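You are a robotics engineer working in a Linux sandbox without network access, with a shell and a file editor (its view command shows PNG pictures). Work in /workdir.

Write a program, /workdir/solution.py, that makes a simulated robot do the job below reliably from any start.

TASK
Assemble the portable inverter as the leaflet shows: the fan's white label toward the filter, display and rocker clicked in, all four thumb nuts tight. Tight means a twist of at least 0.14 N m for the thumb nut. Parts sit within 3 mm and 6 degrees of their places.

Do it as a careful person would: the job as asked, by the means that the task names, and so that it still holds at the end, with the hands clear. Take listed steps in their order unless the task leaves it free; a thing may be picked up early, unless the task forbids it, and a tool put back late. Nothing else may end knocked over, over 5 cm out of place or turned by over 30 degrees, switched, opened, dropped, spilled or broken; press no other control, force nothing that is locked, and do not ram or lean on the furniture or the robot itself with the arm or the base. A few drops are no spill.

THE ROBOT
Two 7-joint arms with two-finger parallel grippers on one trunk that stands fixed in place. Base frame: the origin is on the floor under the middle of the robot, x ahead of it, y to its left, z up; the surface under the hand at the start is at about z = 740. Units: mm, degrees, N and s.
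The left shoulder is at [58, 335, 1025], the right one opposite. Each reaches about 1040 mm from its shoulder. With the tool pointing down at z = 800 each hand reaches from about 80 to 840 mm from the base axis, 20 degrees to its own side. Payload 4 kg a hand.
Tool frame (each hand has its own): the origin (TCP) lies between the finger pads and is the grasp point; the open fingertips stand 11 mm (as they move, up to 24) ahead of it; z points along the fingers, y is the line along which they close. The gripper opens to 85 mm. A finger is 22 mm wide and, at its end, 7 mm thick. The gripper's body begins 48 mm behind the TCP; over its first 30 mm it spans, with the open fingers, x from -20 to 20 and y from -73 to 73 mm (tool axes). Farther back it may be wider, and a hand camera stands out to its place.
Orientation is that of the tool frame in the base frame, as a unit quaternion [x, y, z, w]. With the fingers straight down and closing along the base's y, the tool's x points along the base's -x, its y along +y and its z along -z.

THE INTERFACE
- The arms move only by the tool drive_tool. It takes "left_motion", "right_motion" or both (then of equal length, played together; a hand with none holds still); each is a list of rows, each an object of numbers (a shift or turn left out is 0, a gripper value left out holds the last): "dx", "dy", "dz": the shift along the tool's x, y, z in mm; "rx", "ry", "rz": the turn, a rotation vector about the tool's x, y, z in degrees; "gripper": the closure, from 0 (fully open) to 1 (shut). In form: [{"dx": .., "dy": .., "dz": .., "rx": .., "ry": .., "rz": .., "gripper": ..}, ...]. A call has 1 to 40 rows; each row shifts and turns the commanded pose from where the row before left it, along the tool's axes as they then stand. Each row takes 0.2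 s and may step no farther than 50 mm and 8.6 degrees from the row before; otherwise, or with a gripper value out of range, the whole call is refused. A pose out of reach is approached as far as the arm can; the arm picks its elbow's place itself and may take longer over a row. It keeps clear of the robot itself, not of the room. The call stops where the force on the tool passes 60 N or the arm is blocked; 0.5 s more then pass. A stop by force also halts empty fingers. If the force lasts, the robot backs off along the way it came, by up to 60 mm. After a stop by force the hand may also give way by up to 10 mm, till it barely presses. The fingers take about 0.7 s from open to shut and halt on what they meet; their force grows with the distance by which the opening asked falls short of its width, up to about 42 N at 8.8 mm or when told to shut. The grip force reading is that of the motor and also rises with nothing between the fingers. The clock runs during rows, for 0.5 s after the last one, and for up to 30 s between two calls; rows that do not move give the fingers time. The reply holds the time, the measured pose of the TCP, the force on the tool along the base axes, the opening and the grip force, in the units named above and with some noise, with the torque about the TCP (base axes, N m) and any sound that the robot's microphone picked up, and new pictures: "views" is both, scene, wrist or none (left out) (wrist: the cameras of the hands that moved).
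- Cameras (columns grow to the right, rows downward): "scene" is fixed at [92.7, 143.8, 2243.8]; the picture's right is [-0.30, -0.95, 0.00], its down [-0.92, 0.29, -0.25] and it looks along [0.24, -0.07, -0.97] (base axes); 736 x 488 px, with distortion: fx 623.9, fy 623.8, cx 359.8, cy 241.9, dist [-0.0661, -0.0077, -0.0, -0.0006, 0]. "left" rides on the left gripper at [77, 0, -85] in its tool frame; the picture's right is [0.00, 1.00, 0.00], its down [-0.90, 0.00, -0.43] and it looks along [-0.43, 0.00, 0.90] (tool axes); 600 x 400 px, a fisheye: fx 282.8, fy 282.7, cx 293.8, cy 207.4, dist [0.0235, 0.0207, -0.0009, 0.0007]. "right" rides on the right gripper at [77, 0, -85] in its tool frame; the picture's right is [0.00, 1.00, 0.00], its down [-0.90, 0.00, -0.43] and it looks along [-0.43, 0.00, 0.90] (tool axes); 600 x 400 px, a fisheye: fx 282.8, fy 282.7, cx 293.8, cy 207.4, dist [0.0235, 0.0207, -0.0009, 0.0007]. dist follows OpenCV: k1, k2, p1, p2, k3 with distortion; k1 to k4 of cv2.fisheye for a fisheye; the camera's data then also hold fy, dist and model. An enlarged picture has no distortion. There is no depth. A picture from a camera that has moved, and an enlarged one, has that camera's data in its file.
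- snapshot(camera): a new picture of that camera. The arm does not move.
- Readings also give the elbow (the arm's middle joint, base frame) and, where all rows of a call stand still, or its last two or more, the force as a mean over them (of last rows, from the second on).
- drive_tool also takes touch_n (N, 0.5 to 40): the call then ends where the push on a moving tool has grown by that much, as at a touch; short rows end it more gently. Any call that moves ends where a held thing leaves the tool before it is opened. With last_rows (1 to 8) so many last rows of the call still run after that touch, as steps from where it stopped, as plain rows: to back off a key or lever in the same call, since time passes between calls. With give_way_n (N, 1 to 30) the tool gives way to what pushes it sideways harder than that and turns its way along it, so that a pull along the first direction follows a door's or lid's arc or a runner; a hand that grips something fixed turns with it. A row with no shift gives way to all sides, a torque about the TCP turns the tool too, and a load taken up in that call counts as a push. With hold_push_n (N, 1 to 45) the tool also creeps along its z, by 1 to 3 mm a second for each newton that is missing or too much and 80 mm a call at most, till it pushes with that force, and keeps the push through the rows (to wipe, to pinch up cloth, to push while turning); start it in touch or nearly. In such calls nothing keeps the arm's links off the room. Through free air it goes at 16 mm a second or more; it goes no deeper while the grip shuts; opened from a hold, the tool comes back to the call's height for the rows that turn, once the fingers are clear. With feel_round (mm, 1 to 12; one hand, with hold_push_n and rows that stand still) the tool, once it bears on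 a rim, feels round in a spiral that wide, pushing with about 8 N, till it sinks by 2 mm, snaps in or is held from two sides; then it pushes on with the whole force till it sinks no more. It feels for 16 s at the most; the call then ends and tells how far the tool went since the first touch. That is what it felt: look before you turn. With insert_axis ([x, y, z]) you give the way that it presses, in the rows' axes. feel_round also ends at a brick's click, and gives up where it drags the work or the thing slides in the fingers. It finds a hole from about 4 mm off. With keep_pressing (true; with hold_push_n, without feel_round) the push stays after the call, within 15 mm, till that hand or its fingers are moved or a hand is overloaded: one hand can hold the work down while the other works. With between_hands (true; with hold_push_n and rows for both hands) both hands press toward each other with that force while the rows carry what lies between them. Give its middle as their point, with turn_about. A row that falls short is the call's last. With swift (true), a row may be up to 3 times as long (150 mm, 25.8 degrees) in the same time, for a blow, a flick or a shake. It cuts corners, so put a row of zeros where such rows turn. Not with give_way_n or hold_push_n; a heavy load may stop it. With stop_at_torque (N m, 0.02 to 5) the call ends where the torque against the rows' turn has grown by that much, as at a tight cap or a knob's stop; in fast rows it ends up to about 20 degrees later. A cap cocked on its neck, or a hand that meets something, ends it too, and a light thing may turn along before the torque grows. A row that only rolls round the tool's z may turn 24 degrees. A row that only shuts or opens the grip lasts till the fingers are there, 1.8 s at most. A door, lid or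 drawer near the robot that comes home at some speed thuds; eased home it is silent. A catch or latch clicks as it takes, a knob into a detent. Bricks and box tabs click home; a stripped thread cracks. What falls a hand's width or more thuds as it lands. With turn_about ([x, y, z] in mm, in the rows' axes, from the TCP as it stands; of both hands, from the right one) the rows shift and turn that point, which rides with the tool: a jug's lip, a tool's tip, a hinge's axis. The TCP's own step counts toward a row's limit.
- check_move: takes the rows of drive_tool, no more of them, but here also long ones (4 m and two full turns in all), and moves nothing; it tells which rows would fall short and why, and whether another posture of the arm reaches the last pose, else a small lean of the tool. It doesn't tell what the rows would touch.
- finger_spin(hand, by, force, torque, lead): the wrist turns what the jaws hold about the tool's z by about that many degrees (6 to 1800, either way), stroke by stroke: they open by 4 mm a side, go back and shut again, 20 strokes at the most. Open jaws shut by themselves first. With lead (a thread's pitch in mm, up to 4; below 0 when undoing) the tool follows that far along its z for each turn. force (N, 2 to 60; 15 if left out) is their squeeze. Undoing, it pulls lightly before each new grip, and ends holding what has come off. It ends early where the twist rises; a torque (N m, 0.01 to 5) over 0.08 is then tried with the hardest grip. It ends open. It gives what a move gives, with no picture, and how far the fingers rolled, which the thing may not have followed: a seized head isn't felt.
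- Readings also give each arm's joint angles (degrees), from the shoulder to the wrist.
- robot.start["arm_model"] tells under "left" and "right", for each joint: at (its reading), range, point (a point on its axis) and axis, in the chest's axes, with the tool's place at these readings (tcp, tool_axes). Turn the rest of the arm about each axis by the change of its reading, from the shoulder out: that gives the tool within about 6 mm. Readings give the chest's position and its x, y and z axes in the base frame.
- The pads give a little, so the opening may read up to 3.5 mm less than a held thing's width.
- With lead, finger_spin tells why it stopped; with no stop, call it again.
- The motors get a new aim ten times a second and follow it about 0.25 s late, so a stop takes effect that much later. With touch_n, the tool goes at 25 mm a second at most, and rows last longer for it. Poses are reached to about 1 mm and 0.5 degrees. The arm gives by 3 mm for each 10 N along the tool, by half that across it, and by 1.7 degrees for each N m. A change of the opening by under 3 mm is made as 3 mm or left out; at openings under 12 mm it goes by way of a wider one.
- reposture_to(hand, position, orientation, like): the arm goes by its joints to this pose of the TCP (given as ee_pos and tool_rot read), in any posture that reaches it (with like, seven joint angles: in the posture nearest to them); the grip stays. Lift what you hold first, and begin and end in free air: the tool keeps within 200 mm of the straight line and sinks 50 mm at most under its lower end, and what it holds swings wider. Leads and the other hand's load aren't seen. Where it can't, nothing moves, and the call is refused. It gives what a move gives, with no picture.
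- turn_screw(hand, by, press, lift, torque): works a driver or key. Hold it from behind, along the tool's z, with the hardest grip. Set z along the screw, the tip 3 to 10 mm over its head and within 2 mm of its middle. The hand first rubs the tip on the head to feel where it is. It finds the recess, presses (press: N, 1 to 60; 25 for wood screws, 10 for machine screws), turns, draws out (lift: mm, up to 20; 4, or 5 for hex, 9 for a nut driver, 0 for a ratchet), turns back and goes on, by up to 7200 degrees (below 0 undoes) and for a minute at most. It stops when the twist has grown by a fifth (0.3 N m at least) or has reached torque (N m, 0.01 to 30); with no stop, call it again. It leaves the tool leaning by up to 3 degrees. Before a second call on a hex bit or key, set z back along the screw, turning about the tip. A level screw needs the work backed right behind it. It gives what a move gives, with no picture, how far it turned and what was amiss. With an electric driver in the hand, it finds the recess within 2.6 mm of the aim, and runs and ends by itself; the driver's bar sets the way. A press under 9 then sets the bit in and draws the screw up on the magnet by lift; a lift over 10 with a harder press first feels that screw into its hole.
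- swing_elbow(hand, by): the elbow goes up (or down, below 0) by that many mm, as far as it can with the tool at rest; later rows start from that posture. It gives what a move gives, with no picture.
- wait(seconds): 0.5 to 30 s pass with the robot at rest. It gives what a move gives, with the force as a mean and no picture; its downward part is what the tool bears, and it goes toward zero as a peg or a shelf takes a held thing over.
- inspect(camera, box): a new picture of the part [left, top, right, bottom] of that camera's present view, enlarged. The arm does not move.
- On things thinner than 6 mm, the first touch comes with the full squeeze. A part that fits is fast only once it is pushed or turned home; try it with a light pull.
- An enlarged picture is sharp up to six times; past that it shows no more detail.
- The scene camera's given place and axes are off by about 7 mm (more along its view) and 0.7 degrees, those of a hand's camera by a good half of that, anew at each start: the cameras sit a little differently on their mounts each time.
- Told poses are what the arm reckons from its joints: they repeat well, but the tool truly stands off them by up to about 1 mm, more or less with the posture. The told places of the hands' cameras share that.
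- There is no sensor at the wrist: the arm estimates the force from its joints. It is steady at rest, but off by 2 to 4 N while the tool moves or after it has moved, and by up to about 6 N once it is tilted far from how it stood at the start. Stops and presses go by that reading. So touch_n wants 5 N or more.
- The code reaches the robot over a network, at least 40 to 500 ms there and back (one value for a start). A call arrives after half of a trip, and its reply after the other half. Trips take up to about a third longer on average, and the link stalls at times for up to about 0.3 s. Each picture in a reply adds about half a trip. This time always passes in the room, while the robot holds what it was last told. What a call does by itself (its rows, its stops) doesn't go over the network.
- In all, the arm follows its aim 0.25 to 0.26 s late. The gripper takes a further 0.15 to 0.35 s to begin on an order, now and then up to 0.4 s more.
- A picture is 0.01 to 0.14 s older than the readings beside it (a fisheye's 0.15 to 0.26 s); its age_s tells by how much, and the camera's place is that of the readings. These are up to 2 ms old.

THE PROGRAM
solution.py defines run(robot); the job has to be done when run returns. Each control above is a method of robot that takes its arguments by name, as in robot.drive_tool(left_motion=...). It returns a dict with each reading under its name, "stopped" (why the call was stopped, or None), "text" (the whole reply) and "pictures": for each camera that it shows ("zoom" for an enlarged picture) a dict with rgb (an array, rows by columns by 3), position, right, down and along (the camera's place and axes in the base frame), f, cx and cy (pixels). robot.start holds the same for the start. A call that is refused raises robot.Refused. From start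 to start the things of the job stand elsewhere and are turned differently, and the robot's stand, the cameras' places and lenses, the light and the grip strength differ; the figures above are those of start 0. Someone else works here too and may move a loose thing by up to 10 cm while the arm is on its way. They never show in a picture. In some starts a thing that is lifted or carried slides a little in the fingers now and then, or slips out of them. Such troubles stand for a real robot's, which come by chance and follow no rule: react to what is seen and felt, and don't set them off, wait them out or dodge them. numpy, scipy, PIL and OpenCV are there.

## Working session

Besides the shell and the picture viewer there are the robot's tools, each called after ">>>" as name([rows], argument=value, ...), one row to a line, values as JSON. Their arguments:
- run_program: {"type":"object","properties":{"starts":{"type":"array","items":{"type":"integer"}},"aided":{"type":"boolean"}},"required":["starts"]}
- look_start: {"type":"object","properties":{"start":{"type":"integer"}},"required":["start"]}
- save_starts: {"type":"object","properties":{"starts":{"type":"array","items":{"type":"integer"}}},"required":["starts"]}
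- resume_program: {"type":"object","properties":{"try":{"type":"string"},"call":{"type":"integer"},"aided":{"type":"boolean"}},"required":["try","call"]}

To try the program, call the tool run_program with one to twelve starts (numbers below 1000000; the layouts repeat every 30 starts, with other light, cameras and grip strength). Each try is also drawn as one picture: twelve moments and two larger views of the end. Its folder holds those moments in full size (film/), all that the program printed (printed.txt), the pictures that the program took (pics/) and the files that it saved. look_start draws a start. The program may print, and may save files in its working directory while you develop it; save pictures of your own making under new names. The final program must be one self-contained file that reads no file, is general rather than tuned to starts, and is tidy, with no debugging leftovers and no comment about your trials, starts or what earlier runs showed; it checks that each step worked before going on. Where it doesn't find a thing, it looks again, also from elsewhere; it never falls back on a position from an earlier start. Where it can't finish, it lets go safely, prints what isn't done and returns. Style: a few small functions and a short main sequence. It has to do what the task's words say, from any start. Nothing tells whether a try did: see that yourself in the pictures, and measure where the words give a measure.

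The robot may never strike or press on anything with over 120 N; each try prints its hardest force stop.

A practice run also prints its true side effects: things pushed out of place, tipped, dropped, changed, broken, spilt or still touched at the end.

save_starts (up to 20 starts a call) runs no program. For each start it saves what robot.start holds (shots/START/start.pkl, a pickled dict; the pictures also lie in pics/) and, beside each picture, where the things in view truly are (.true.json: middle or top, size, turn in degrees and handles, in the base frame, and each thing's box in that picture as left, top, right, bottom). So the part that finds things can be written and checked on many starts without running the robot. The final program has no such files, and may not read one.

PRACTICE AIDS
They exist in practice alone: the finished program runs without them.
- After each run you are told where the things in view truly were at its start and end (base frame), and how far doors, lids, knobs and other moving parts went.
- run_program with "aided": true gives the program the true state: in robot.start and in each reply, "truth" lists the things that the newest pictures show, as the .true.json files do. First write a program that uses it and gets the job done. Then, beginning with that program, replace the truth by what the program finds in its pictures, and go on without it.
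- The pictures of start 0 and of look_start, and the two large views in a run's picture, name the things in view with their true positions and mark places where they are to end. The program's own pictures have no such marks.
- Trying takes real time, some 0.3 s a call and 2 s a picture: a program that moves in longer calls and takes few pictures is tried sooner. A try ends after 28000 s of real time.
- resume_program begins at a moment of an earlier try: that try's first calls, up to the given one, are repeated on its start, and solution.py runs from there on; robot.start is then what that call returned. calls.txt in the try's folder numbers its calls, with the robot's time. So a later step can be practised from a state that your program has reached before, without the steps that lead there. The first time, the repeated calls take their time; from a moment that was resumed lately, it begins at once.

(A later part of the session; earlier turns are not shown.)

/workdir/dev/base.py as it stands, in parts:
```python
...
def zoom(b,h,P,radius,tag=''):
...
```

View /tmp/a.png

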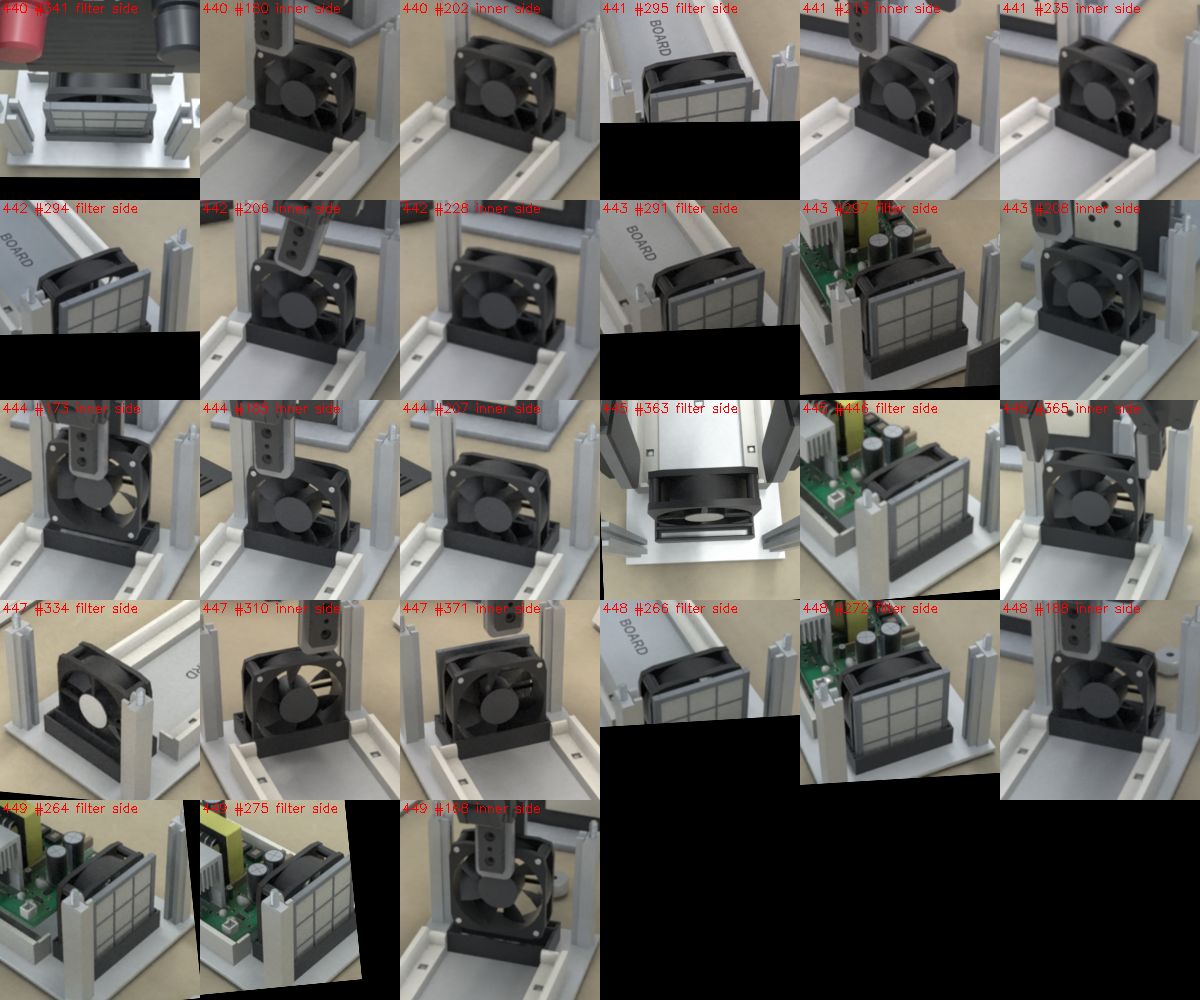

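>>> run_program(starts=[476,452,455,458,461,464,467])

```text
start 476: the program ran to its end; ended at 2135 s after 863 calls; force stops 0; side effects: none; picture: runs/059_start476/film.png
truly, at the start (base frame, mm): inverter chassis middle [653.0, 146.0, 786.0], turned -99.0 degrees; board rail middle [767.0, 65.0, 749.0], turned 84.0 degrees; board rail middle [482.0, 201.0, 749.0], turned -150.0 degrees; tested circuit board middle [513.0, 429.0, 764.0], turned -33.0 degrees; case fan middle [610.0, -47.0, 770.0], turned -90.0 degrees; air filter middle [661.0, -197.0, 777.0], turned -111.0 degrees; louvred end plate middle [618.0, -281.0, 747.0], turned -90.0 degrees; outlet end plate middle [679.0, -149.0, 785.0], turned -111.0 degrees; inverter cover middle [694.0, 439.0, 795.0], turned -83.0 degrees; thumb nut middle [544.0, -79.0, 746.0], turned 61.0 degrees; thumb nut middle [471.0, -28.0, 746.0], turned -156.0 degrees; thumb nut middle [632.0, -375.0, 746.0], turned 97.0 degrees; thumb nut middle [541.0, -244.0, 746.0], turned -38.0 degrees; display module middle [525.0, -405.0, 749.0], turned -125.0 degrees; power rocker middle [531.0, 43.0, 751.0], turned 1.0 degrees; plate stand middle [661.0, -197.0, 758.0], turned -111.0 degrees
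truly, at the end (base frame, mm): inverter chassis middle [651.0, 145.0, 786.0], turned -98.0 degrees; board rail middle [691.0, 147.0, 755.0], turned -98.0 degrees; board rail middle [614.0, 158.0, 755.0], turned 82.0 degrees; tested circuit board middle [653.0, 152.0, 778.0], turned 172.0 degrees; case fan middle [638.0, 50.0, 776.0], turned 26.0 degrees; air filter middle [635.0, 34.0, 776.0], turned -98.0 degrees; louvred end plate middle [633.0, 18.0, 784.0], turned -98.0 degrees; outlet end plate middle [668.0, 259.0, 784.0], turned -98.0 degrees; inverter cover middle [652.0, 144.0, 801.0], turned -98.0 degrees; thumb nut middle [683.0, 20.0, 830.0], turned 46.0 degrees; thumb nut middle [620.0, 270.0, 830.0], turned 177.0 degrees; thumb nut middle [718.0, 255.0, 830.0], turned 73.0 degrees; thumb nut middle [585.0, 34.0, 830.0], turned -33.0 degrees; display module middle [664.0, 224.0, 823.0], turned -98.0 degrees; power rocker middle [640.0, 65.0, 824.0], turned -98.0 degrees; plate stand middle [660.0, -197.0, 758.0], turned -111.0 degrees
Trouble: the board slipped from the fingers
Trouble: the nut slipped from the fingers
The inverter is assembled.

start 452: the program ran to its end; ended at 1846 s after 680 calls; force stops 0; side effects: none; picture: runs/059_start452/film.png
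truly, at the start (base frame, mm): inverter chassis middle [523.0, -58.0, 786.0], turned -95.0 degrees; board rail middle [425.0, -9.0, 749.0], turned 88.0 degrees; board rail middle [359.0, -57.0, 749.0], turned 75.0 degrees; tested circuit board middle [427.0, 268.0, 764.0], turned 133.0 degrees; case fan middle [391.0, -234.0, 770.0], turned -98.0 degrees; air filter middle [593.0, -305.0, 777.0], turned -86.0 degrees; louvred end plate middle [506.0, -312.0, 754.0], turned -176.0 degrees; outlet end plate middle [590.0, -253.0, 785.0], turned -86.0 degrees; inverter cover middle [601.0, 277.0, 795.0], turned -89.0 degrees; thumb nut middle [425.0, -481.0, 746.0], turned 63.0 degrees; thumb nut middle [375.0, -363.0, 746.0], turned 21.0 degrees; thumb nut middle [636.0, -21.0, 746.0], turned -163.0 degrees; thumb nut middle [676.0, -90.0, 746.0], turned -143.0 degrees; display module middle [518.0, -469.0, 749.0], turned -109.0 degrees; power rocker middle [623.0, -455.0, 751.0], turned -159.0 degrees; plate stand middle [593.0, -305.0, 758.0], turned -86.0 degrees
truly, at the end (base frame, mm): inverter chassis middle [524.0, -58.0, 786.0], turned -95.0 degrees; board rail middle [563.0, -53.0, 755.0], turned -95.0 degrees; board rail middle [486.0, -47.0, 755.0], turned 85.0 degrees; tested circuit board middle [525.0, -50.0, 778.0], turned 175.0 degrees; case fan middle [516.0, -154.0, 776.0], turned -25.0 degrees; air filter middle [514.0, -170.0, 776.0], turned -94.0 degrees; louvred end plate middle [513.0, -186.0, 784.0], turned -95.0 degrees; outlet end plate middle [533.0, 58.0, 784.0], turned -95.0 degrees; inverter cover middle [524.0, -58.0, 801.0], turned -94.0 degrees; thumb nut middle [583.0, 57.0, 830.0], turned 40.0 degrees; thumb nut middle [465.0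, -172.0, 830.0], turned -12.0 degrees; thumb nut middle [484.0, 65.0, 830.0], turned 175.0 degrees; thumb nut middle [563.0, -181.0, 830.0], turned -168.0 degrees; display module middle [530.0, 22.0, 823.0], turned -94.0 degrees; power rocker middle [518.0, -137.0, 824.0], turned -94.0 degrees; plate stand middle [593.0, -305.0, 758.0], turned -86.0 degrees
Trouble: the rail is not where it should be
The inverter is assembled.

start 455: the program ran to its end; ended at 6466 s after 2364 calls; force stops 0; side effects: none; picture: runs/059_start455/film.png
truly, at the start (base frame, mm): inverter chassis middle [627.0, 85.0, 786.0], turned -73.0 degrees; board rail middle [484.0, 108.0, 749.0], turned -101.0 degrees; board rail middle [397.0, 152.0, 749.0], turned -89.0 degrees; tested circuit board middle [457.0, 311.0, 764.0], turned -93.0 degrees; case fan middle [474.0, -95.0, 770.0], turned -96.0 degrees; air filter middle [633.0, -158.0, 777.0], turned -90.0 degrees; louvred end plate middle [500.0, -224.0, 750.0], turned -161.0 degrees; outlet end plate middle [633.0, -107.0, 785.0], turned -90.0 degrees; inverter cover middle [625.0, 515.0, 795.0], turned 59.0 degrees; thumb nut middle [620.0, -376.0, 746.0], turned 84.0 degrees; thumb nut middle [419.0, -242.0, 746.0], turned -149.0 degrees; thumb nut middle [722.0, -102.0, 746.0], turned -55.0 degrees; thumb nut middle [492.0, -406.0, 746.0], turned 92.0 degrees; display module middle [483.0, -18.0, 749.0], turned -167.0 degrees; power rocker middle [414.0, -31.0, 751.0], turned 68.0 degrees; plate stand middle [633.0, -158.0, 758.0], turned -90.0 degrees
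truly, at the end (base frame, mm): inverter chassis middle [608.0, 84.0, 786.0], turned -81.0 degrees; board rail middle [645.0, 98.0, 755.0], turned -81.0 degrees; board rail middle [568.0, 86.0, 755.0], turned 99.0 degrees; tested circuit board middle [607.0, 92.0, 778.0], turned -171.0 degrees; case fan middle [622.0, -11.0, 776.0], turned 35.0 degrees; air filter middle [625.0, -27.0, 776.0], turned -81.0 degrees; louvred end plate middle [628.0, -43.0, 784.0], turned -81.0 degrees; outlet end plate middle [590.0, 198.0, 784.0], turned -81.0 degrees; inverter cover middle [607.0, 85.0, 801.0], turned -81.0 degrees; thumb nut middle [540.0, 194.0, 830.0], turned 55.0 degrees; thumb nut middle [134.0, -93.0, 55.0], turned -68.0 degrees; thumb nut middle [675.0, -26.0, 830.0], turned -85.0 degrees; thumb nut middle [577.0, -41.0, 830.0], turned 65.0 degrees; display module middle [595.0, 164.0, 823.0], turned 99.0 degrees; power rocker middle [620.0, 6.0, 824.0], turned 98.0 degrees; plate stand middle [633.0, -158.0, 758.0], turned -90.0 degrees
Trouble: the rail slipped from the fingers
Trouble: the louvre slipped from the fingers
Trouble: the louvre slipped from the fingers
Trouble: the nut is not in sight
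Trouble: the nut is not in sight
Trouble: the nut is not in sight
Trouble: the nut is not in sight
Trouble: the nut is not in sight
Trouble: the nut is not in sight
Trouble: the nut is not in sight
Trouble: the nut is not in sight
Not done: nut

start 458: the program ran to its end; ended at 2014 s after 847 calls; force stops 0; side effects: none; picture: runs/059_start458/film.png
truly, at the start (base frame, mm): inverter chassis middle [617.0, 84.0, 786.0], turned 123.0 degrees; board rail middle [470.0, 96.0, 749.0], turned -91.0 degrees; board rail middle [400.0, 163.0, 749.0], turned -65.0 degrees; tested circuit board middle [478.0, 414.0, 764.0], turned 146.0 degrees; case fan middle [404.0, 27.0, 770.0], turned -71.0 degrees; air filter middle [633.0, -158.0, 777.0], turned -90.0 degrees; louvred end plate middle [580.0, -319.0, 750.0], turned 60.0 degrees; outlet end plate middle [633.0, -107.0, 785.0], turned -90.0 degrees; inverter cover middle [658.0, 457.0, 795.0], turned -81.0 degrees; thumb nut middle [383.0, -127.0, 746.0], turned -114.0 degrees; thumb nut middle [483.0, -99.0, 746.0], turned 67.0 degrees; thumb nut middle [811.0, -199.0, 746.0], turned 40.0 degrees; thumb nut middle [499.0, -144.0, 746.0], turned 168.0 degrees; display module middle [413.0, -228.0, 749.0], turned -36.0 degrees; power rocker middle [472.0, -423.0, 751.0], turned 4.0 degrees; plate stand middle [633.0, -158.0, 758.0], turned -90.0 degrees
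truly, at the end (base frame, mm): inverter chassis middle [585.0, 84.0, 786.0], turned 106.0 degrees; board rail middle [550.0, 65.0, 755.0], turned 106.0 degrees; board rail middle [625.0, 87.0, 755.0], turned -74.0 degrees; tested circuit board middle [588.0, 75.0, 778.0], turned 16.0 degrees; case fan middle [559.0, 176.0, 776.0], turned -138.0 degrees; air filter middle [554.0, 191.0, 776.0], turned -74.0 degrees; louvred end plate middle [550.0, 207.0, 784.0], turned 106.0 degrees; outlet end plate middle [618.0, -27.0, 784.0], turned 106.0 degrees; inverter cover middle [586.0, 83.0, 801.0], turned 106.0 degrees; thumb nut middle [600.0, 212.0, 830.0], turned -152.0 degrees; thumb nut middle [504.0, 184.0, 830.0], turned 42.0 degrees; thumb nut middle [571.0, -44.0, 830.0], turned 42.0 degrees; thumb nut middle [666.0, -17.0, 830.0], turned 150.0 degrees; display module middle [608.0, 6.0, 823.0], turned -74.0 degrees; power rocker middle [563.0, 160.0, 824.0], turned 106.0 degrees; plate stand middle [633.0, -158.0, 758.0], turned -90.0 degrees
Trouble: the rocker slipped from the fingers
The inverter is assembled.

start 461: the program ran to its end; ended at 3892 s after 1159 calls; force stops 0; side effects: none; picture: runs/059_start461/film.png
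truly, at the start (base frame, mm): inverter chassis middle [594.0, 95.0, 786.0], turned -108.0 degrees; board rail middle [472.0, 104.0, 749.0], turned -91.0 degrees; board rail middle [406.0, 56.0, 749.0], turned -72.0 degrees; tested circuit board middle [461.0, 369.0, 764.0], turned 166.0 degrees; case fan middle [469.0, -101.0, 770.0], turned -107.0 degrees; air filter middle [610.0, -158.0, 777.0], turned -95.0 degrees; louvred end plate middle [618.0, -267.0, 755.0], turned -95.0 degrees; outlet end plate middle [614.0, -107.0, 785.0], turned -95.0 degrees; inverter cover middle [714.0, 463.0, 795.0], turned 173.0 degrees; thumb nut middle [507.0, -161.0, 746.0], turned 86.0 degrees; thumb nut middle [417.0, -200.0, 746.0], turned 104.0 degrees; thumb nut middle [411.0, -287.0, 746.0], turned -75.0 degrees; thumb nut middle [496.0, -363.0, 746.0], turned -36.0 degrees; display module middle [652.0, -382.0, 749.0], turned -83.0 degrees; power rocker middle [511.0, -219.0, 751.0], turned 135.0 degrees; plate stand middle [610.0, -158.0, 758.0], turned -95.0 degrees
truly, at the end (base frame, mm): inverter chassis middle [595.0, 97.0, 786.0], turned -108.0 degrees; board rail middle [635.0, 93.0, 755.0], turned -108.0 degrees; board rail middle [561.0, 117.0, 755.0], turned 72.0 degrees; tested circuit board middle [598.0, 104.0, 778.0], turned 162.0 degrees; case fan middle [566.0, 6.0, 776.0], turned -42.0 degrees; air filter middle [561.0, -9.0, 776.0], turned 73.0 degrees; louvred end plate middle [556.0, -24.0, 784.0], turned -108.0 degrees; outlet end plate middle [631.0, 207.0, 784.0], turned -108.0 degrees; inverter cover middle [595.0, 98.0, 801.0], turned -108.0 degrees; thumb nut middle [429.0, 0.0, 746.0], turned 7.0 degrees; thumb nut middle [417.0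, -200.0, 746.0], turned 104.0 degrees; thumb nut middle [411.0, -287.0, 746.0], turned -75.0 degrees; thumb nut middle [496.0, -363.0, 746.0], turned -36.0 degrees; display module middle [620.0, 174.0, 823.0], turned -108.0 degrees; power rocker middle [571.0, 22.0, 824.0], turned -108.0 degrees; plate stand middle [610.0, -158.0, 758.0], turned -95.0 degrees
Trouble: the nut does not get tight
Trouble: the right arm falls short
Trouble: the nut does not get tight
Trouble: the right arm falls short
Trouble: the nut does not get tight
Trouble: the right arm falls short
Trouble: the nut does not get tight
Trouble: the right arm falls short
Not done: nut, nut, nut, nut

start 464: the program ran to its end; ended at 2525 s after 977 calls; force stops 0; side effects: none; picture: runs/059_start464/film.png
truly, at the start (base frame, mm): inverter chassis middle [565.0, 143.0, 786.0], turned -87.0 degrees; board rail middle [449.0, 127.0, 749.0], turned 99.0 degrees; board rail middle [344.0, 141.0, 749.0], turned -79.0 degrees; tested circuit board middle [396.0, 412.0, 764.0], turned -178.0 degrees; case fan middle [385.0, -69.0, 770.0], turned -103.0 degrees; air filter middle [575.0, -129.0, 777.0], turned -75.0 degrees; louvred end plate middle [347.0, -213.0, 750.0], turned 144.0 degrees; outlet end plate middle [562.0, -79.0, 785.0], turned -75.0 degrees; inverter cover middle [648.0, 507.0, 795.0], turned -44.0 degrees; thumb nut middle [435.0, -192.0, 746.0], turned -120.0 degrees; thumb nut middle [423.0, -6.0, 746.0], turned -144.0 degrees; thumb nut middle [435.0, -127.0, 746.0], turned 45.0 degrees; thumb nut middle [346.0, -336.0, 746.0], turned 119.0 degrees; display module middle [520.0, -400.0, 749.0], turned -176.0 degrees; power rocker middle [572.0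, -298.0, 751.0], turned -156.0 degrees; plate stand middle [575.0, -129.0, 758.0], turned -75.0 degrees
truly, at the end (base frame, mm): inverter chassis middle [565.0, 143.0, 786.0], turned -87.0 degrees; board rail middle [603.0, 153.0, 755.0], turned -86.0 degrees; board rail middle [525.0, 149.0, 755.0], turned 93.0 degrees; tested circuit board middle [564.0, 151.0, 778.0], turned -177.0 degrees; case fan middle [570.0, 47.0, 776.0], turned 32.0 degrees; air filter middle [571.0, 31.0, 776.0], turned -87.0 degrees; louvred end plate middle [572.0, 15.0, 784.0], turned -87.0 degrees; outlet end plate middle [558.0, 258.0, 784.0], turned -87.0 degrees; inverter cover middle [565.0, 143.0, 801.0], turned -87.0 degrees; thumb nut middle [522.0, 21.0, 830.0], turned -118.0 degrees; thumb nut middle [508.0, 259.0, 830.0], turned -51.0 degrees; thumb nut middle [621.0, 27.0, 830.0], turned 22.0 degrees; thumb nut middle [607.0, 265.0, 830.0], turned 95.0 degrees; display module middle [560.0, 223.0, 823.0], turned -87.0 degrees; power rocker middle [569.0, 63.0, 824.0], turned -86.0 degrees; plate stand middle [575.0, -129.0, 758.0], turned -75.0 degrees
Trouble: the cover slipped from the fingers
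Trouble: the nut did not get to the table
Trouble: the left arm falls short
The inverter is assembled.

start 467: the program ran to its end; ended at 2466 s after 959 calls; force stops 0; side effects: none; picture: runs/059_start467/film.png
truly, at the start (base frame, mm): inverter chassis middle [502.0, 98.0, 786.0], turned 86.0 degrees; board rail middle [339.0, 142.0, 749.0], turned -57.0 degrees; board rail middle [324.0, -39.0, 749.0], turned 105.0 degrees; tested circuit board middle [384.0, 440.0, 764.0], turned 10.0 degrees; case fan middle [426.0, -72.0, 770.0], turned -83.0 degrees; air filter middle [553.0, -164.0, 777.0], turned -82.0 degrees; louvred end plate middle [412.0, -183.0, 744.0], turned -159.0 degrees; outlet end plate middle [547.0, -113.0, 785.0], turned -82.0 degrees; inverter cover middle [529.0, 456.0, 795.0], turned -99.0 degrees; thumb nut middle [371.0, -154.0, 746.0], turned 78.0 degrees; thumb nut middle [372.0, -232.0, 746.0], turned -81.0 degrees; thumb nut middle [401.0, -314.0, 746.0], turned 162.0 degrees; thumb nut middle [598.0, -282.0, 746.0], turned 153.0 degrees; display module middle [326.0, -390.0, 749.0], turned -14.0 degrees; power rocker middle [618.0, 36.0, 751.0], turned 2.0 degrees; plate stand middle [553.0, -164.0, 758.0], turned -82.0 degrees
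truly, at the end (base frame, mm): inverter chassis middle [502.0, 98.0, 786.0], turned 86.0 degrees; board rail middle [463.0, 93.0, 755.0], turned 86.0 degrees; board rail middle [541.0, 87.0, 755.0], turned -94.0 degrees; tested circuit board middle [502.0, 90.0, 778.0], turned -4.0 degrees; case fan middle [509.0, 194.0, 776.0], turned 159.0 degrees; air filter middle [510.0, 210.0, 776.0], turned -94.0 degrees; louvred end plate middle [512.0, 226.0, 784.0], turned 86.0 degrees; outlet end plate middle [493.0, -17.0, 784.0], turned 86.0 degrees; inverter cover middle [502.0, 98.0, 801.0], turned 86.0 degrees; thumb nut middle [461.0, 220.0, 830.0], turned 77.0 degrees; thumb nut middle [560.0, 213.0, 830.0], turned -114.0 degrees; thumb nut middle [444.0, -17.0, 830.0], turned 136.0 degrees; thumb nut middle [543.0, -24.0, 830.0], turned 163.0 degrees; display module middle [497.0, 18.0, 823.0], turned -94.0 degrees; power rocker middle [508.0, 178.0, 824.0], turned -94.0 degrees; plate stand middle [553.0, -164.0, 758.0], turned -82.0 degrees
Trouble: the rail slipped from the fingers
Trouble: the louvre slipped from the fingers
Trouble: the rocker slipped from the fingers
The inverter is assembled.
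```

```bash
cd /workdir; export OMP_NUM_THREADS=1 OPENBLAS_NUM_THREADS=1
rm -f /tmp/a.png; (timeout 100 python dev/fanlook.py 059_start476:653,146,-99 059_start452:523,-58,-95 059_start458:586,84,106 059_start464:565,143,-87 059_start467:502,98,86 >/tmp/fan.log 2>&1 &)
n=$(grep -m1 finger_spin runs/059_start461/calls.txt | cut -d' ' -f1); awk -v n=$n '{d=$2-p;p=$2} $1>n-24 && $1<=n+100 && $4!="wait"{printf "%s:%s%.1f ", $1,substr($4,1,1),d}' runs/059_start461/calls.txt | fold -w 220; echo
cat > /tmp/m.py <<E
import cv2,numpy as np,glob,os
def pics(r):
    fs=sorted(glob.glob(f'runs/{r}/pics/*zoom.png'),key=lambda f:int(os.path.basename(f).split('_')[0]))
    return list(zip([int(l.split()[0]) for l in open(f'runs/{r}/calls.txt') if 'inspect' in l],fs))
P=pics('059_start461'); S=[p for p in P if p[0]<$n][-10:]+[p for p in P if p[0]>$n][:14]; t=[]
for n,f in S:
    im=cv2.resize(cv2.imread(f),(250,250),interpolation=cv2.INTER_AREA); cv2.putText(im,f'call {n}',(2,14),0,0.5,(0,255,255),1); t.append(im)
cv2.imwrite('/tmp/e461.png',np.vstack([np.hstack(t[i:i+6]) for i in range(0,24,6)]))
E
python /tmp/m.py
```

```text
521:d2.4 522:d1.6 523:d1.9 524:d2.0 525:r2.9 527:i0.5 529:i0.4 531:i0.4 533:i0.6 534:d2.3 535:d1.4 537:i0.5 539:i0.5 540:d2.0 541:d2.2 542:d1.1 543:d1.2 544:f63.4 545:f39.5 546:f2.4 547:f2.5 548:f2.5 549:f2.6 550:f2.6 55
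1:d1.6 552:d1.5 553:d1.2 554:r6.0 555:d2.2 556:r3.6 557:r5.3 558:r1.5 560:i0.4 561:r3.1 563:i0.4 564:r2.4 566:i0.4 567:r3.4 568:r1.5 570:i0.5 571:r3.1 573:i0.5 574:r2.6 576:i0.6 577:r3.1 578:r14.5 580:i0.4 582:i0.6 583:r
6.5 585:i0.5 587:i0.5 588:r6.1 590:i0.6 592:i0.6 593:r42.0 594:r10.6 596:i0.6 598:i0.5 599:r7.3 601:i0.4 603:i0.5 604:r6.1 606:i0.5 608:i0.5 609:r35.1 610:r14.0 612:i0.5 614:i0.4 615:r4.3 617:i0.6 619:i0.5 620:r11.9 622:
i0.6 624:i0.4 625:r25.6 626:r14.5 628:i0.5 630:i0.5 631:r7.3 633:i0.5 635:i0.4 636:r7.2 638:i0.5 640:i0.5 641:r34.8 642:r15.0 644:i0.6 
```

View /tmp/e461.png

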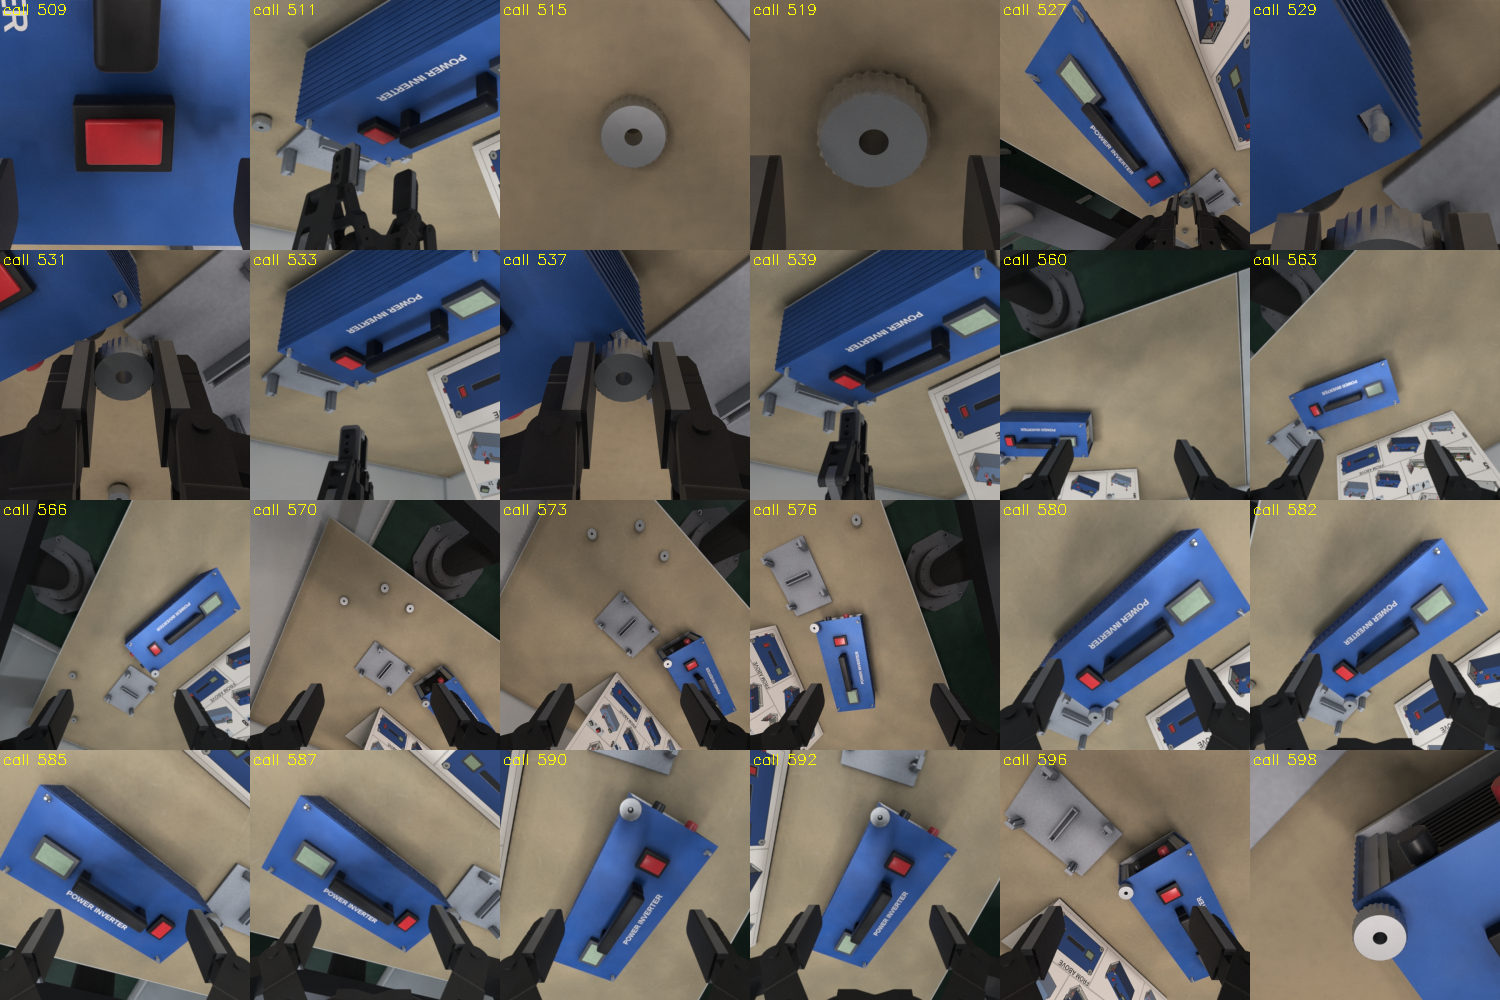

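View /workdir/runs/059_start455/film.png

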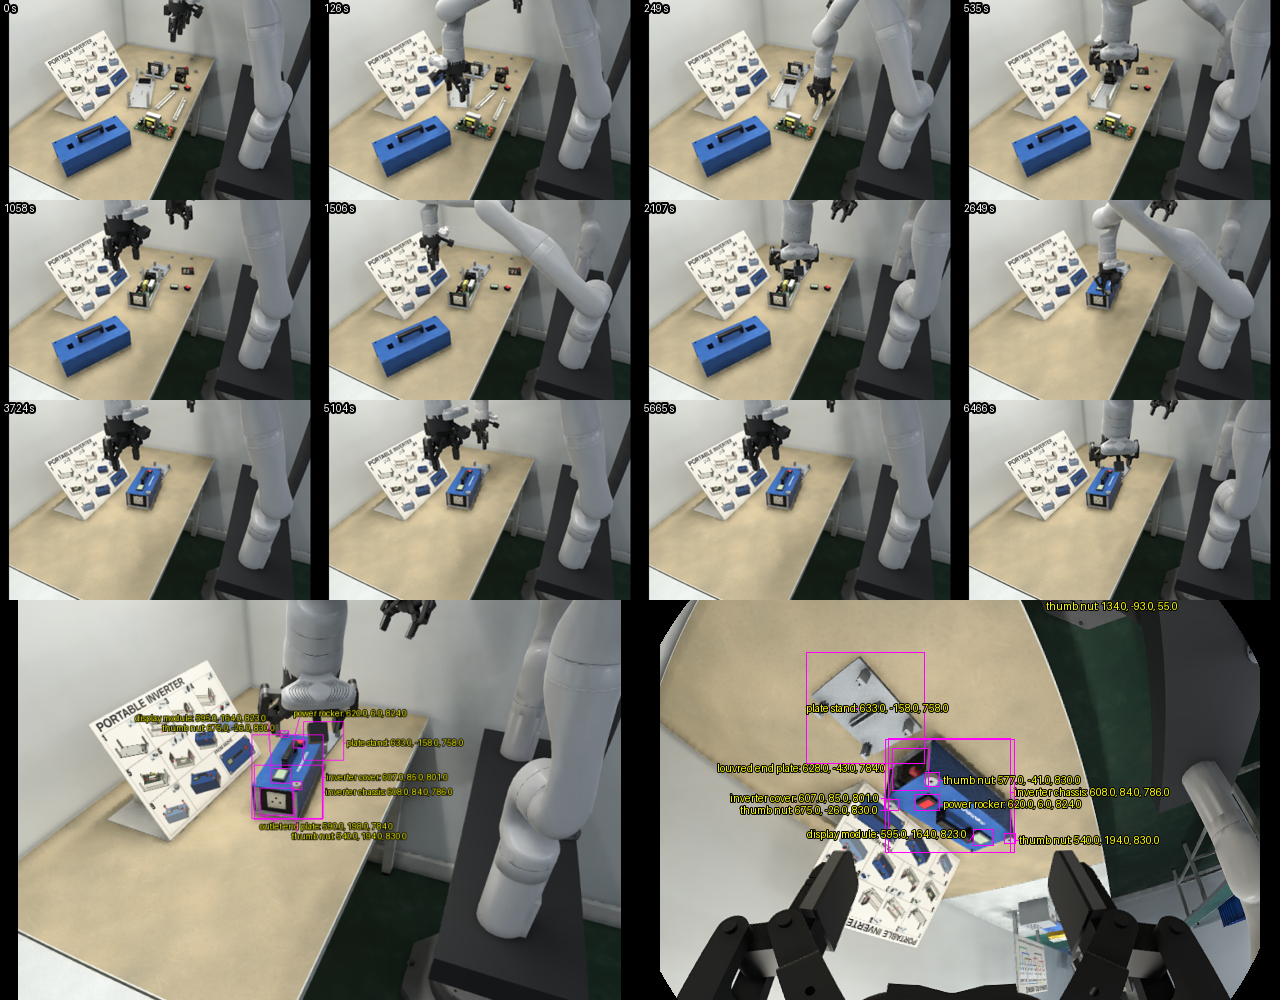

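```bash
cd /workdir && grep -h " finger [lr] " runs/*/log.txt | grep -o "STOP .*" | sed 's/[0-9.]\+/N/g' | cut -c1-230 | sort | uniq -c | sort -rn | head -12; awk '{d=$2-p;p=$2} $4=="finger_spin"{printf "%s:%.1f ", $1,d}' runs/059_start461/calls.txt | fold -w 220; echo; for r in 056_start431 059_start464 059_start476; do awk '{d=$2-p;p=$2} $4=="finger_spin"{printf "%.1f ", d}' runs/$r/calls.txt; echo; done; sleep 15; ls -l /tmp/a.png; cmp solution.py runs/059_start476/solution.py && echo same
```

```text
     15 STOP the twist at the wrist rose to the torque asked for fingers rolled: N | strokes: N | stopped: the twist at the wrist rose to the torque asked for
      1 STOP it has come off its thread and is still held fingers rolled: -N | strokes: N | stopped: it has come off its thread and is still held
544:63.4 545:39.5 546:2.4 547:2.5 548:2.5 549:2.6 550:2.6 669:65.4 670:36.5 727:72.2 728:84.3 729:2.4 730:2.5 731:2.5 732:2.5 733:2.5 931:65.7 932:72.6 933:18.9 987:72.6 988:69.4 989:2.5 990:2.5 991:2.4 992:2.5 993:2.5 1
031:65.8 1032:73.0 1033:19.6 1088:72.6 1089:71.3 1090:2.5 1091:2.4 1092:2.5 1093:2.6 1094:2.5 1134:65.2 1135:73.1 1136:18.9 
62.7 71.1 50.1 12.1 59.8 71.1 51.1 11.8 59.3 71.3 51.7 11.7 61.2 71.6 50.8 11.5 
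59.7 71.1 51.8 11.8 61.6 70.9 48.8 11.6 72.1 71.3 39.2 11.7 64.6 70.5 37.5 11.8 
64.0 72.5 38.3 11.6 62.1 71.1 49.8 11.6 72.4 71.1 38.8 11.5 62.2 71.2 49.0 11.6 
-rw-r--r-- 1 agent agent 846991 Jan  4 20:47 /tmp/a.png
same
```

View /tmp/a.png

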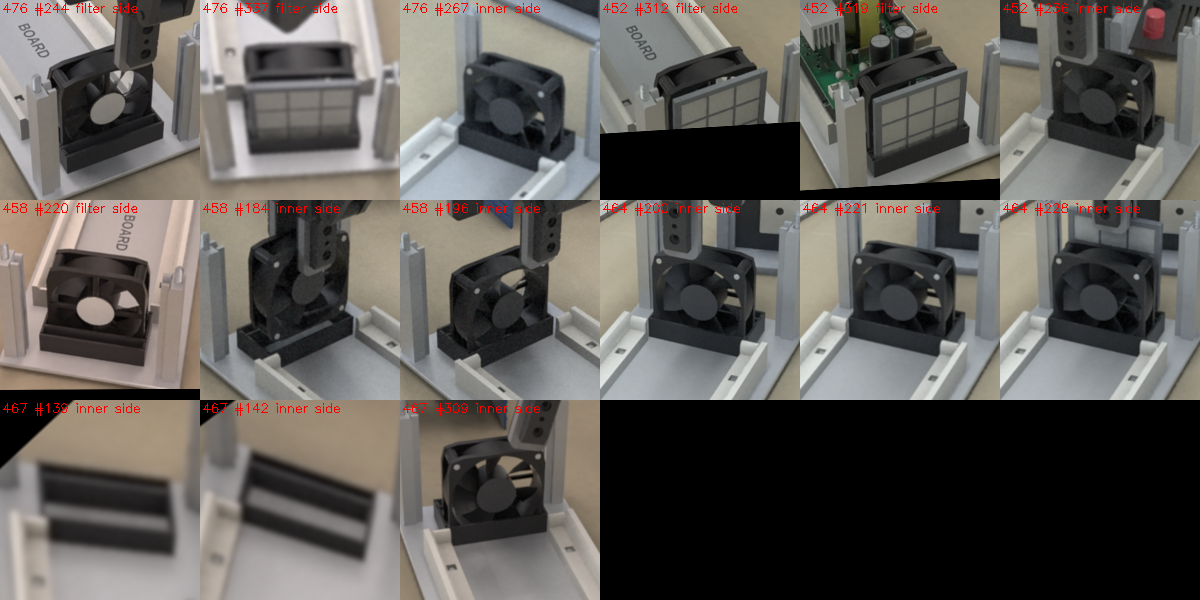

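```bash
cd /workdir; cmp solution.py runs/059_start476/solution.py && echo "solution.py = tested version"; grep -c "slipped" runs/059_start*/printed.txt; grep -c "Dev\.\|pickle\|open(" solution.py
```

```text
solution.py = tested version
runs/059_start452/printed.txt:0
runs/059_start455/printed.txt:3
runs/059_start458/printed.txt:1
runs/059_start461/printed.txt:0
runs/059_start464/printed.txt:1
runs/059_start467/printed.txt:3
runs/059_start476/printed.txt:2
0
```

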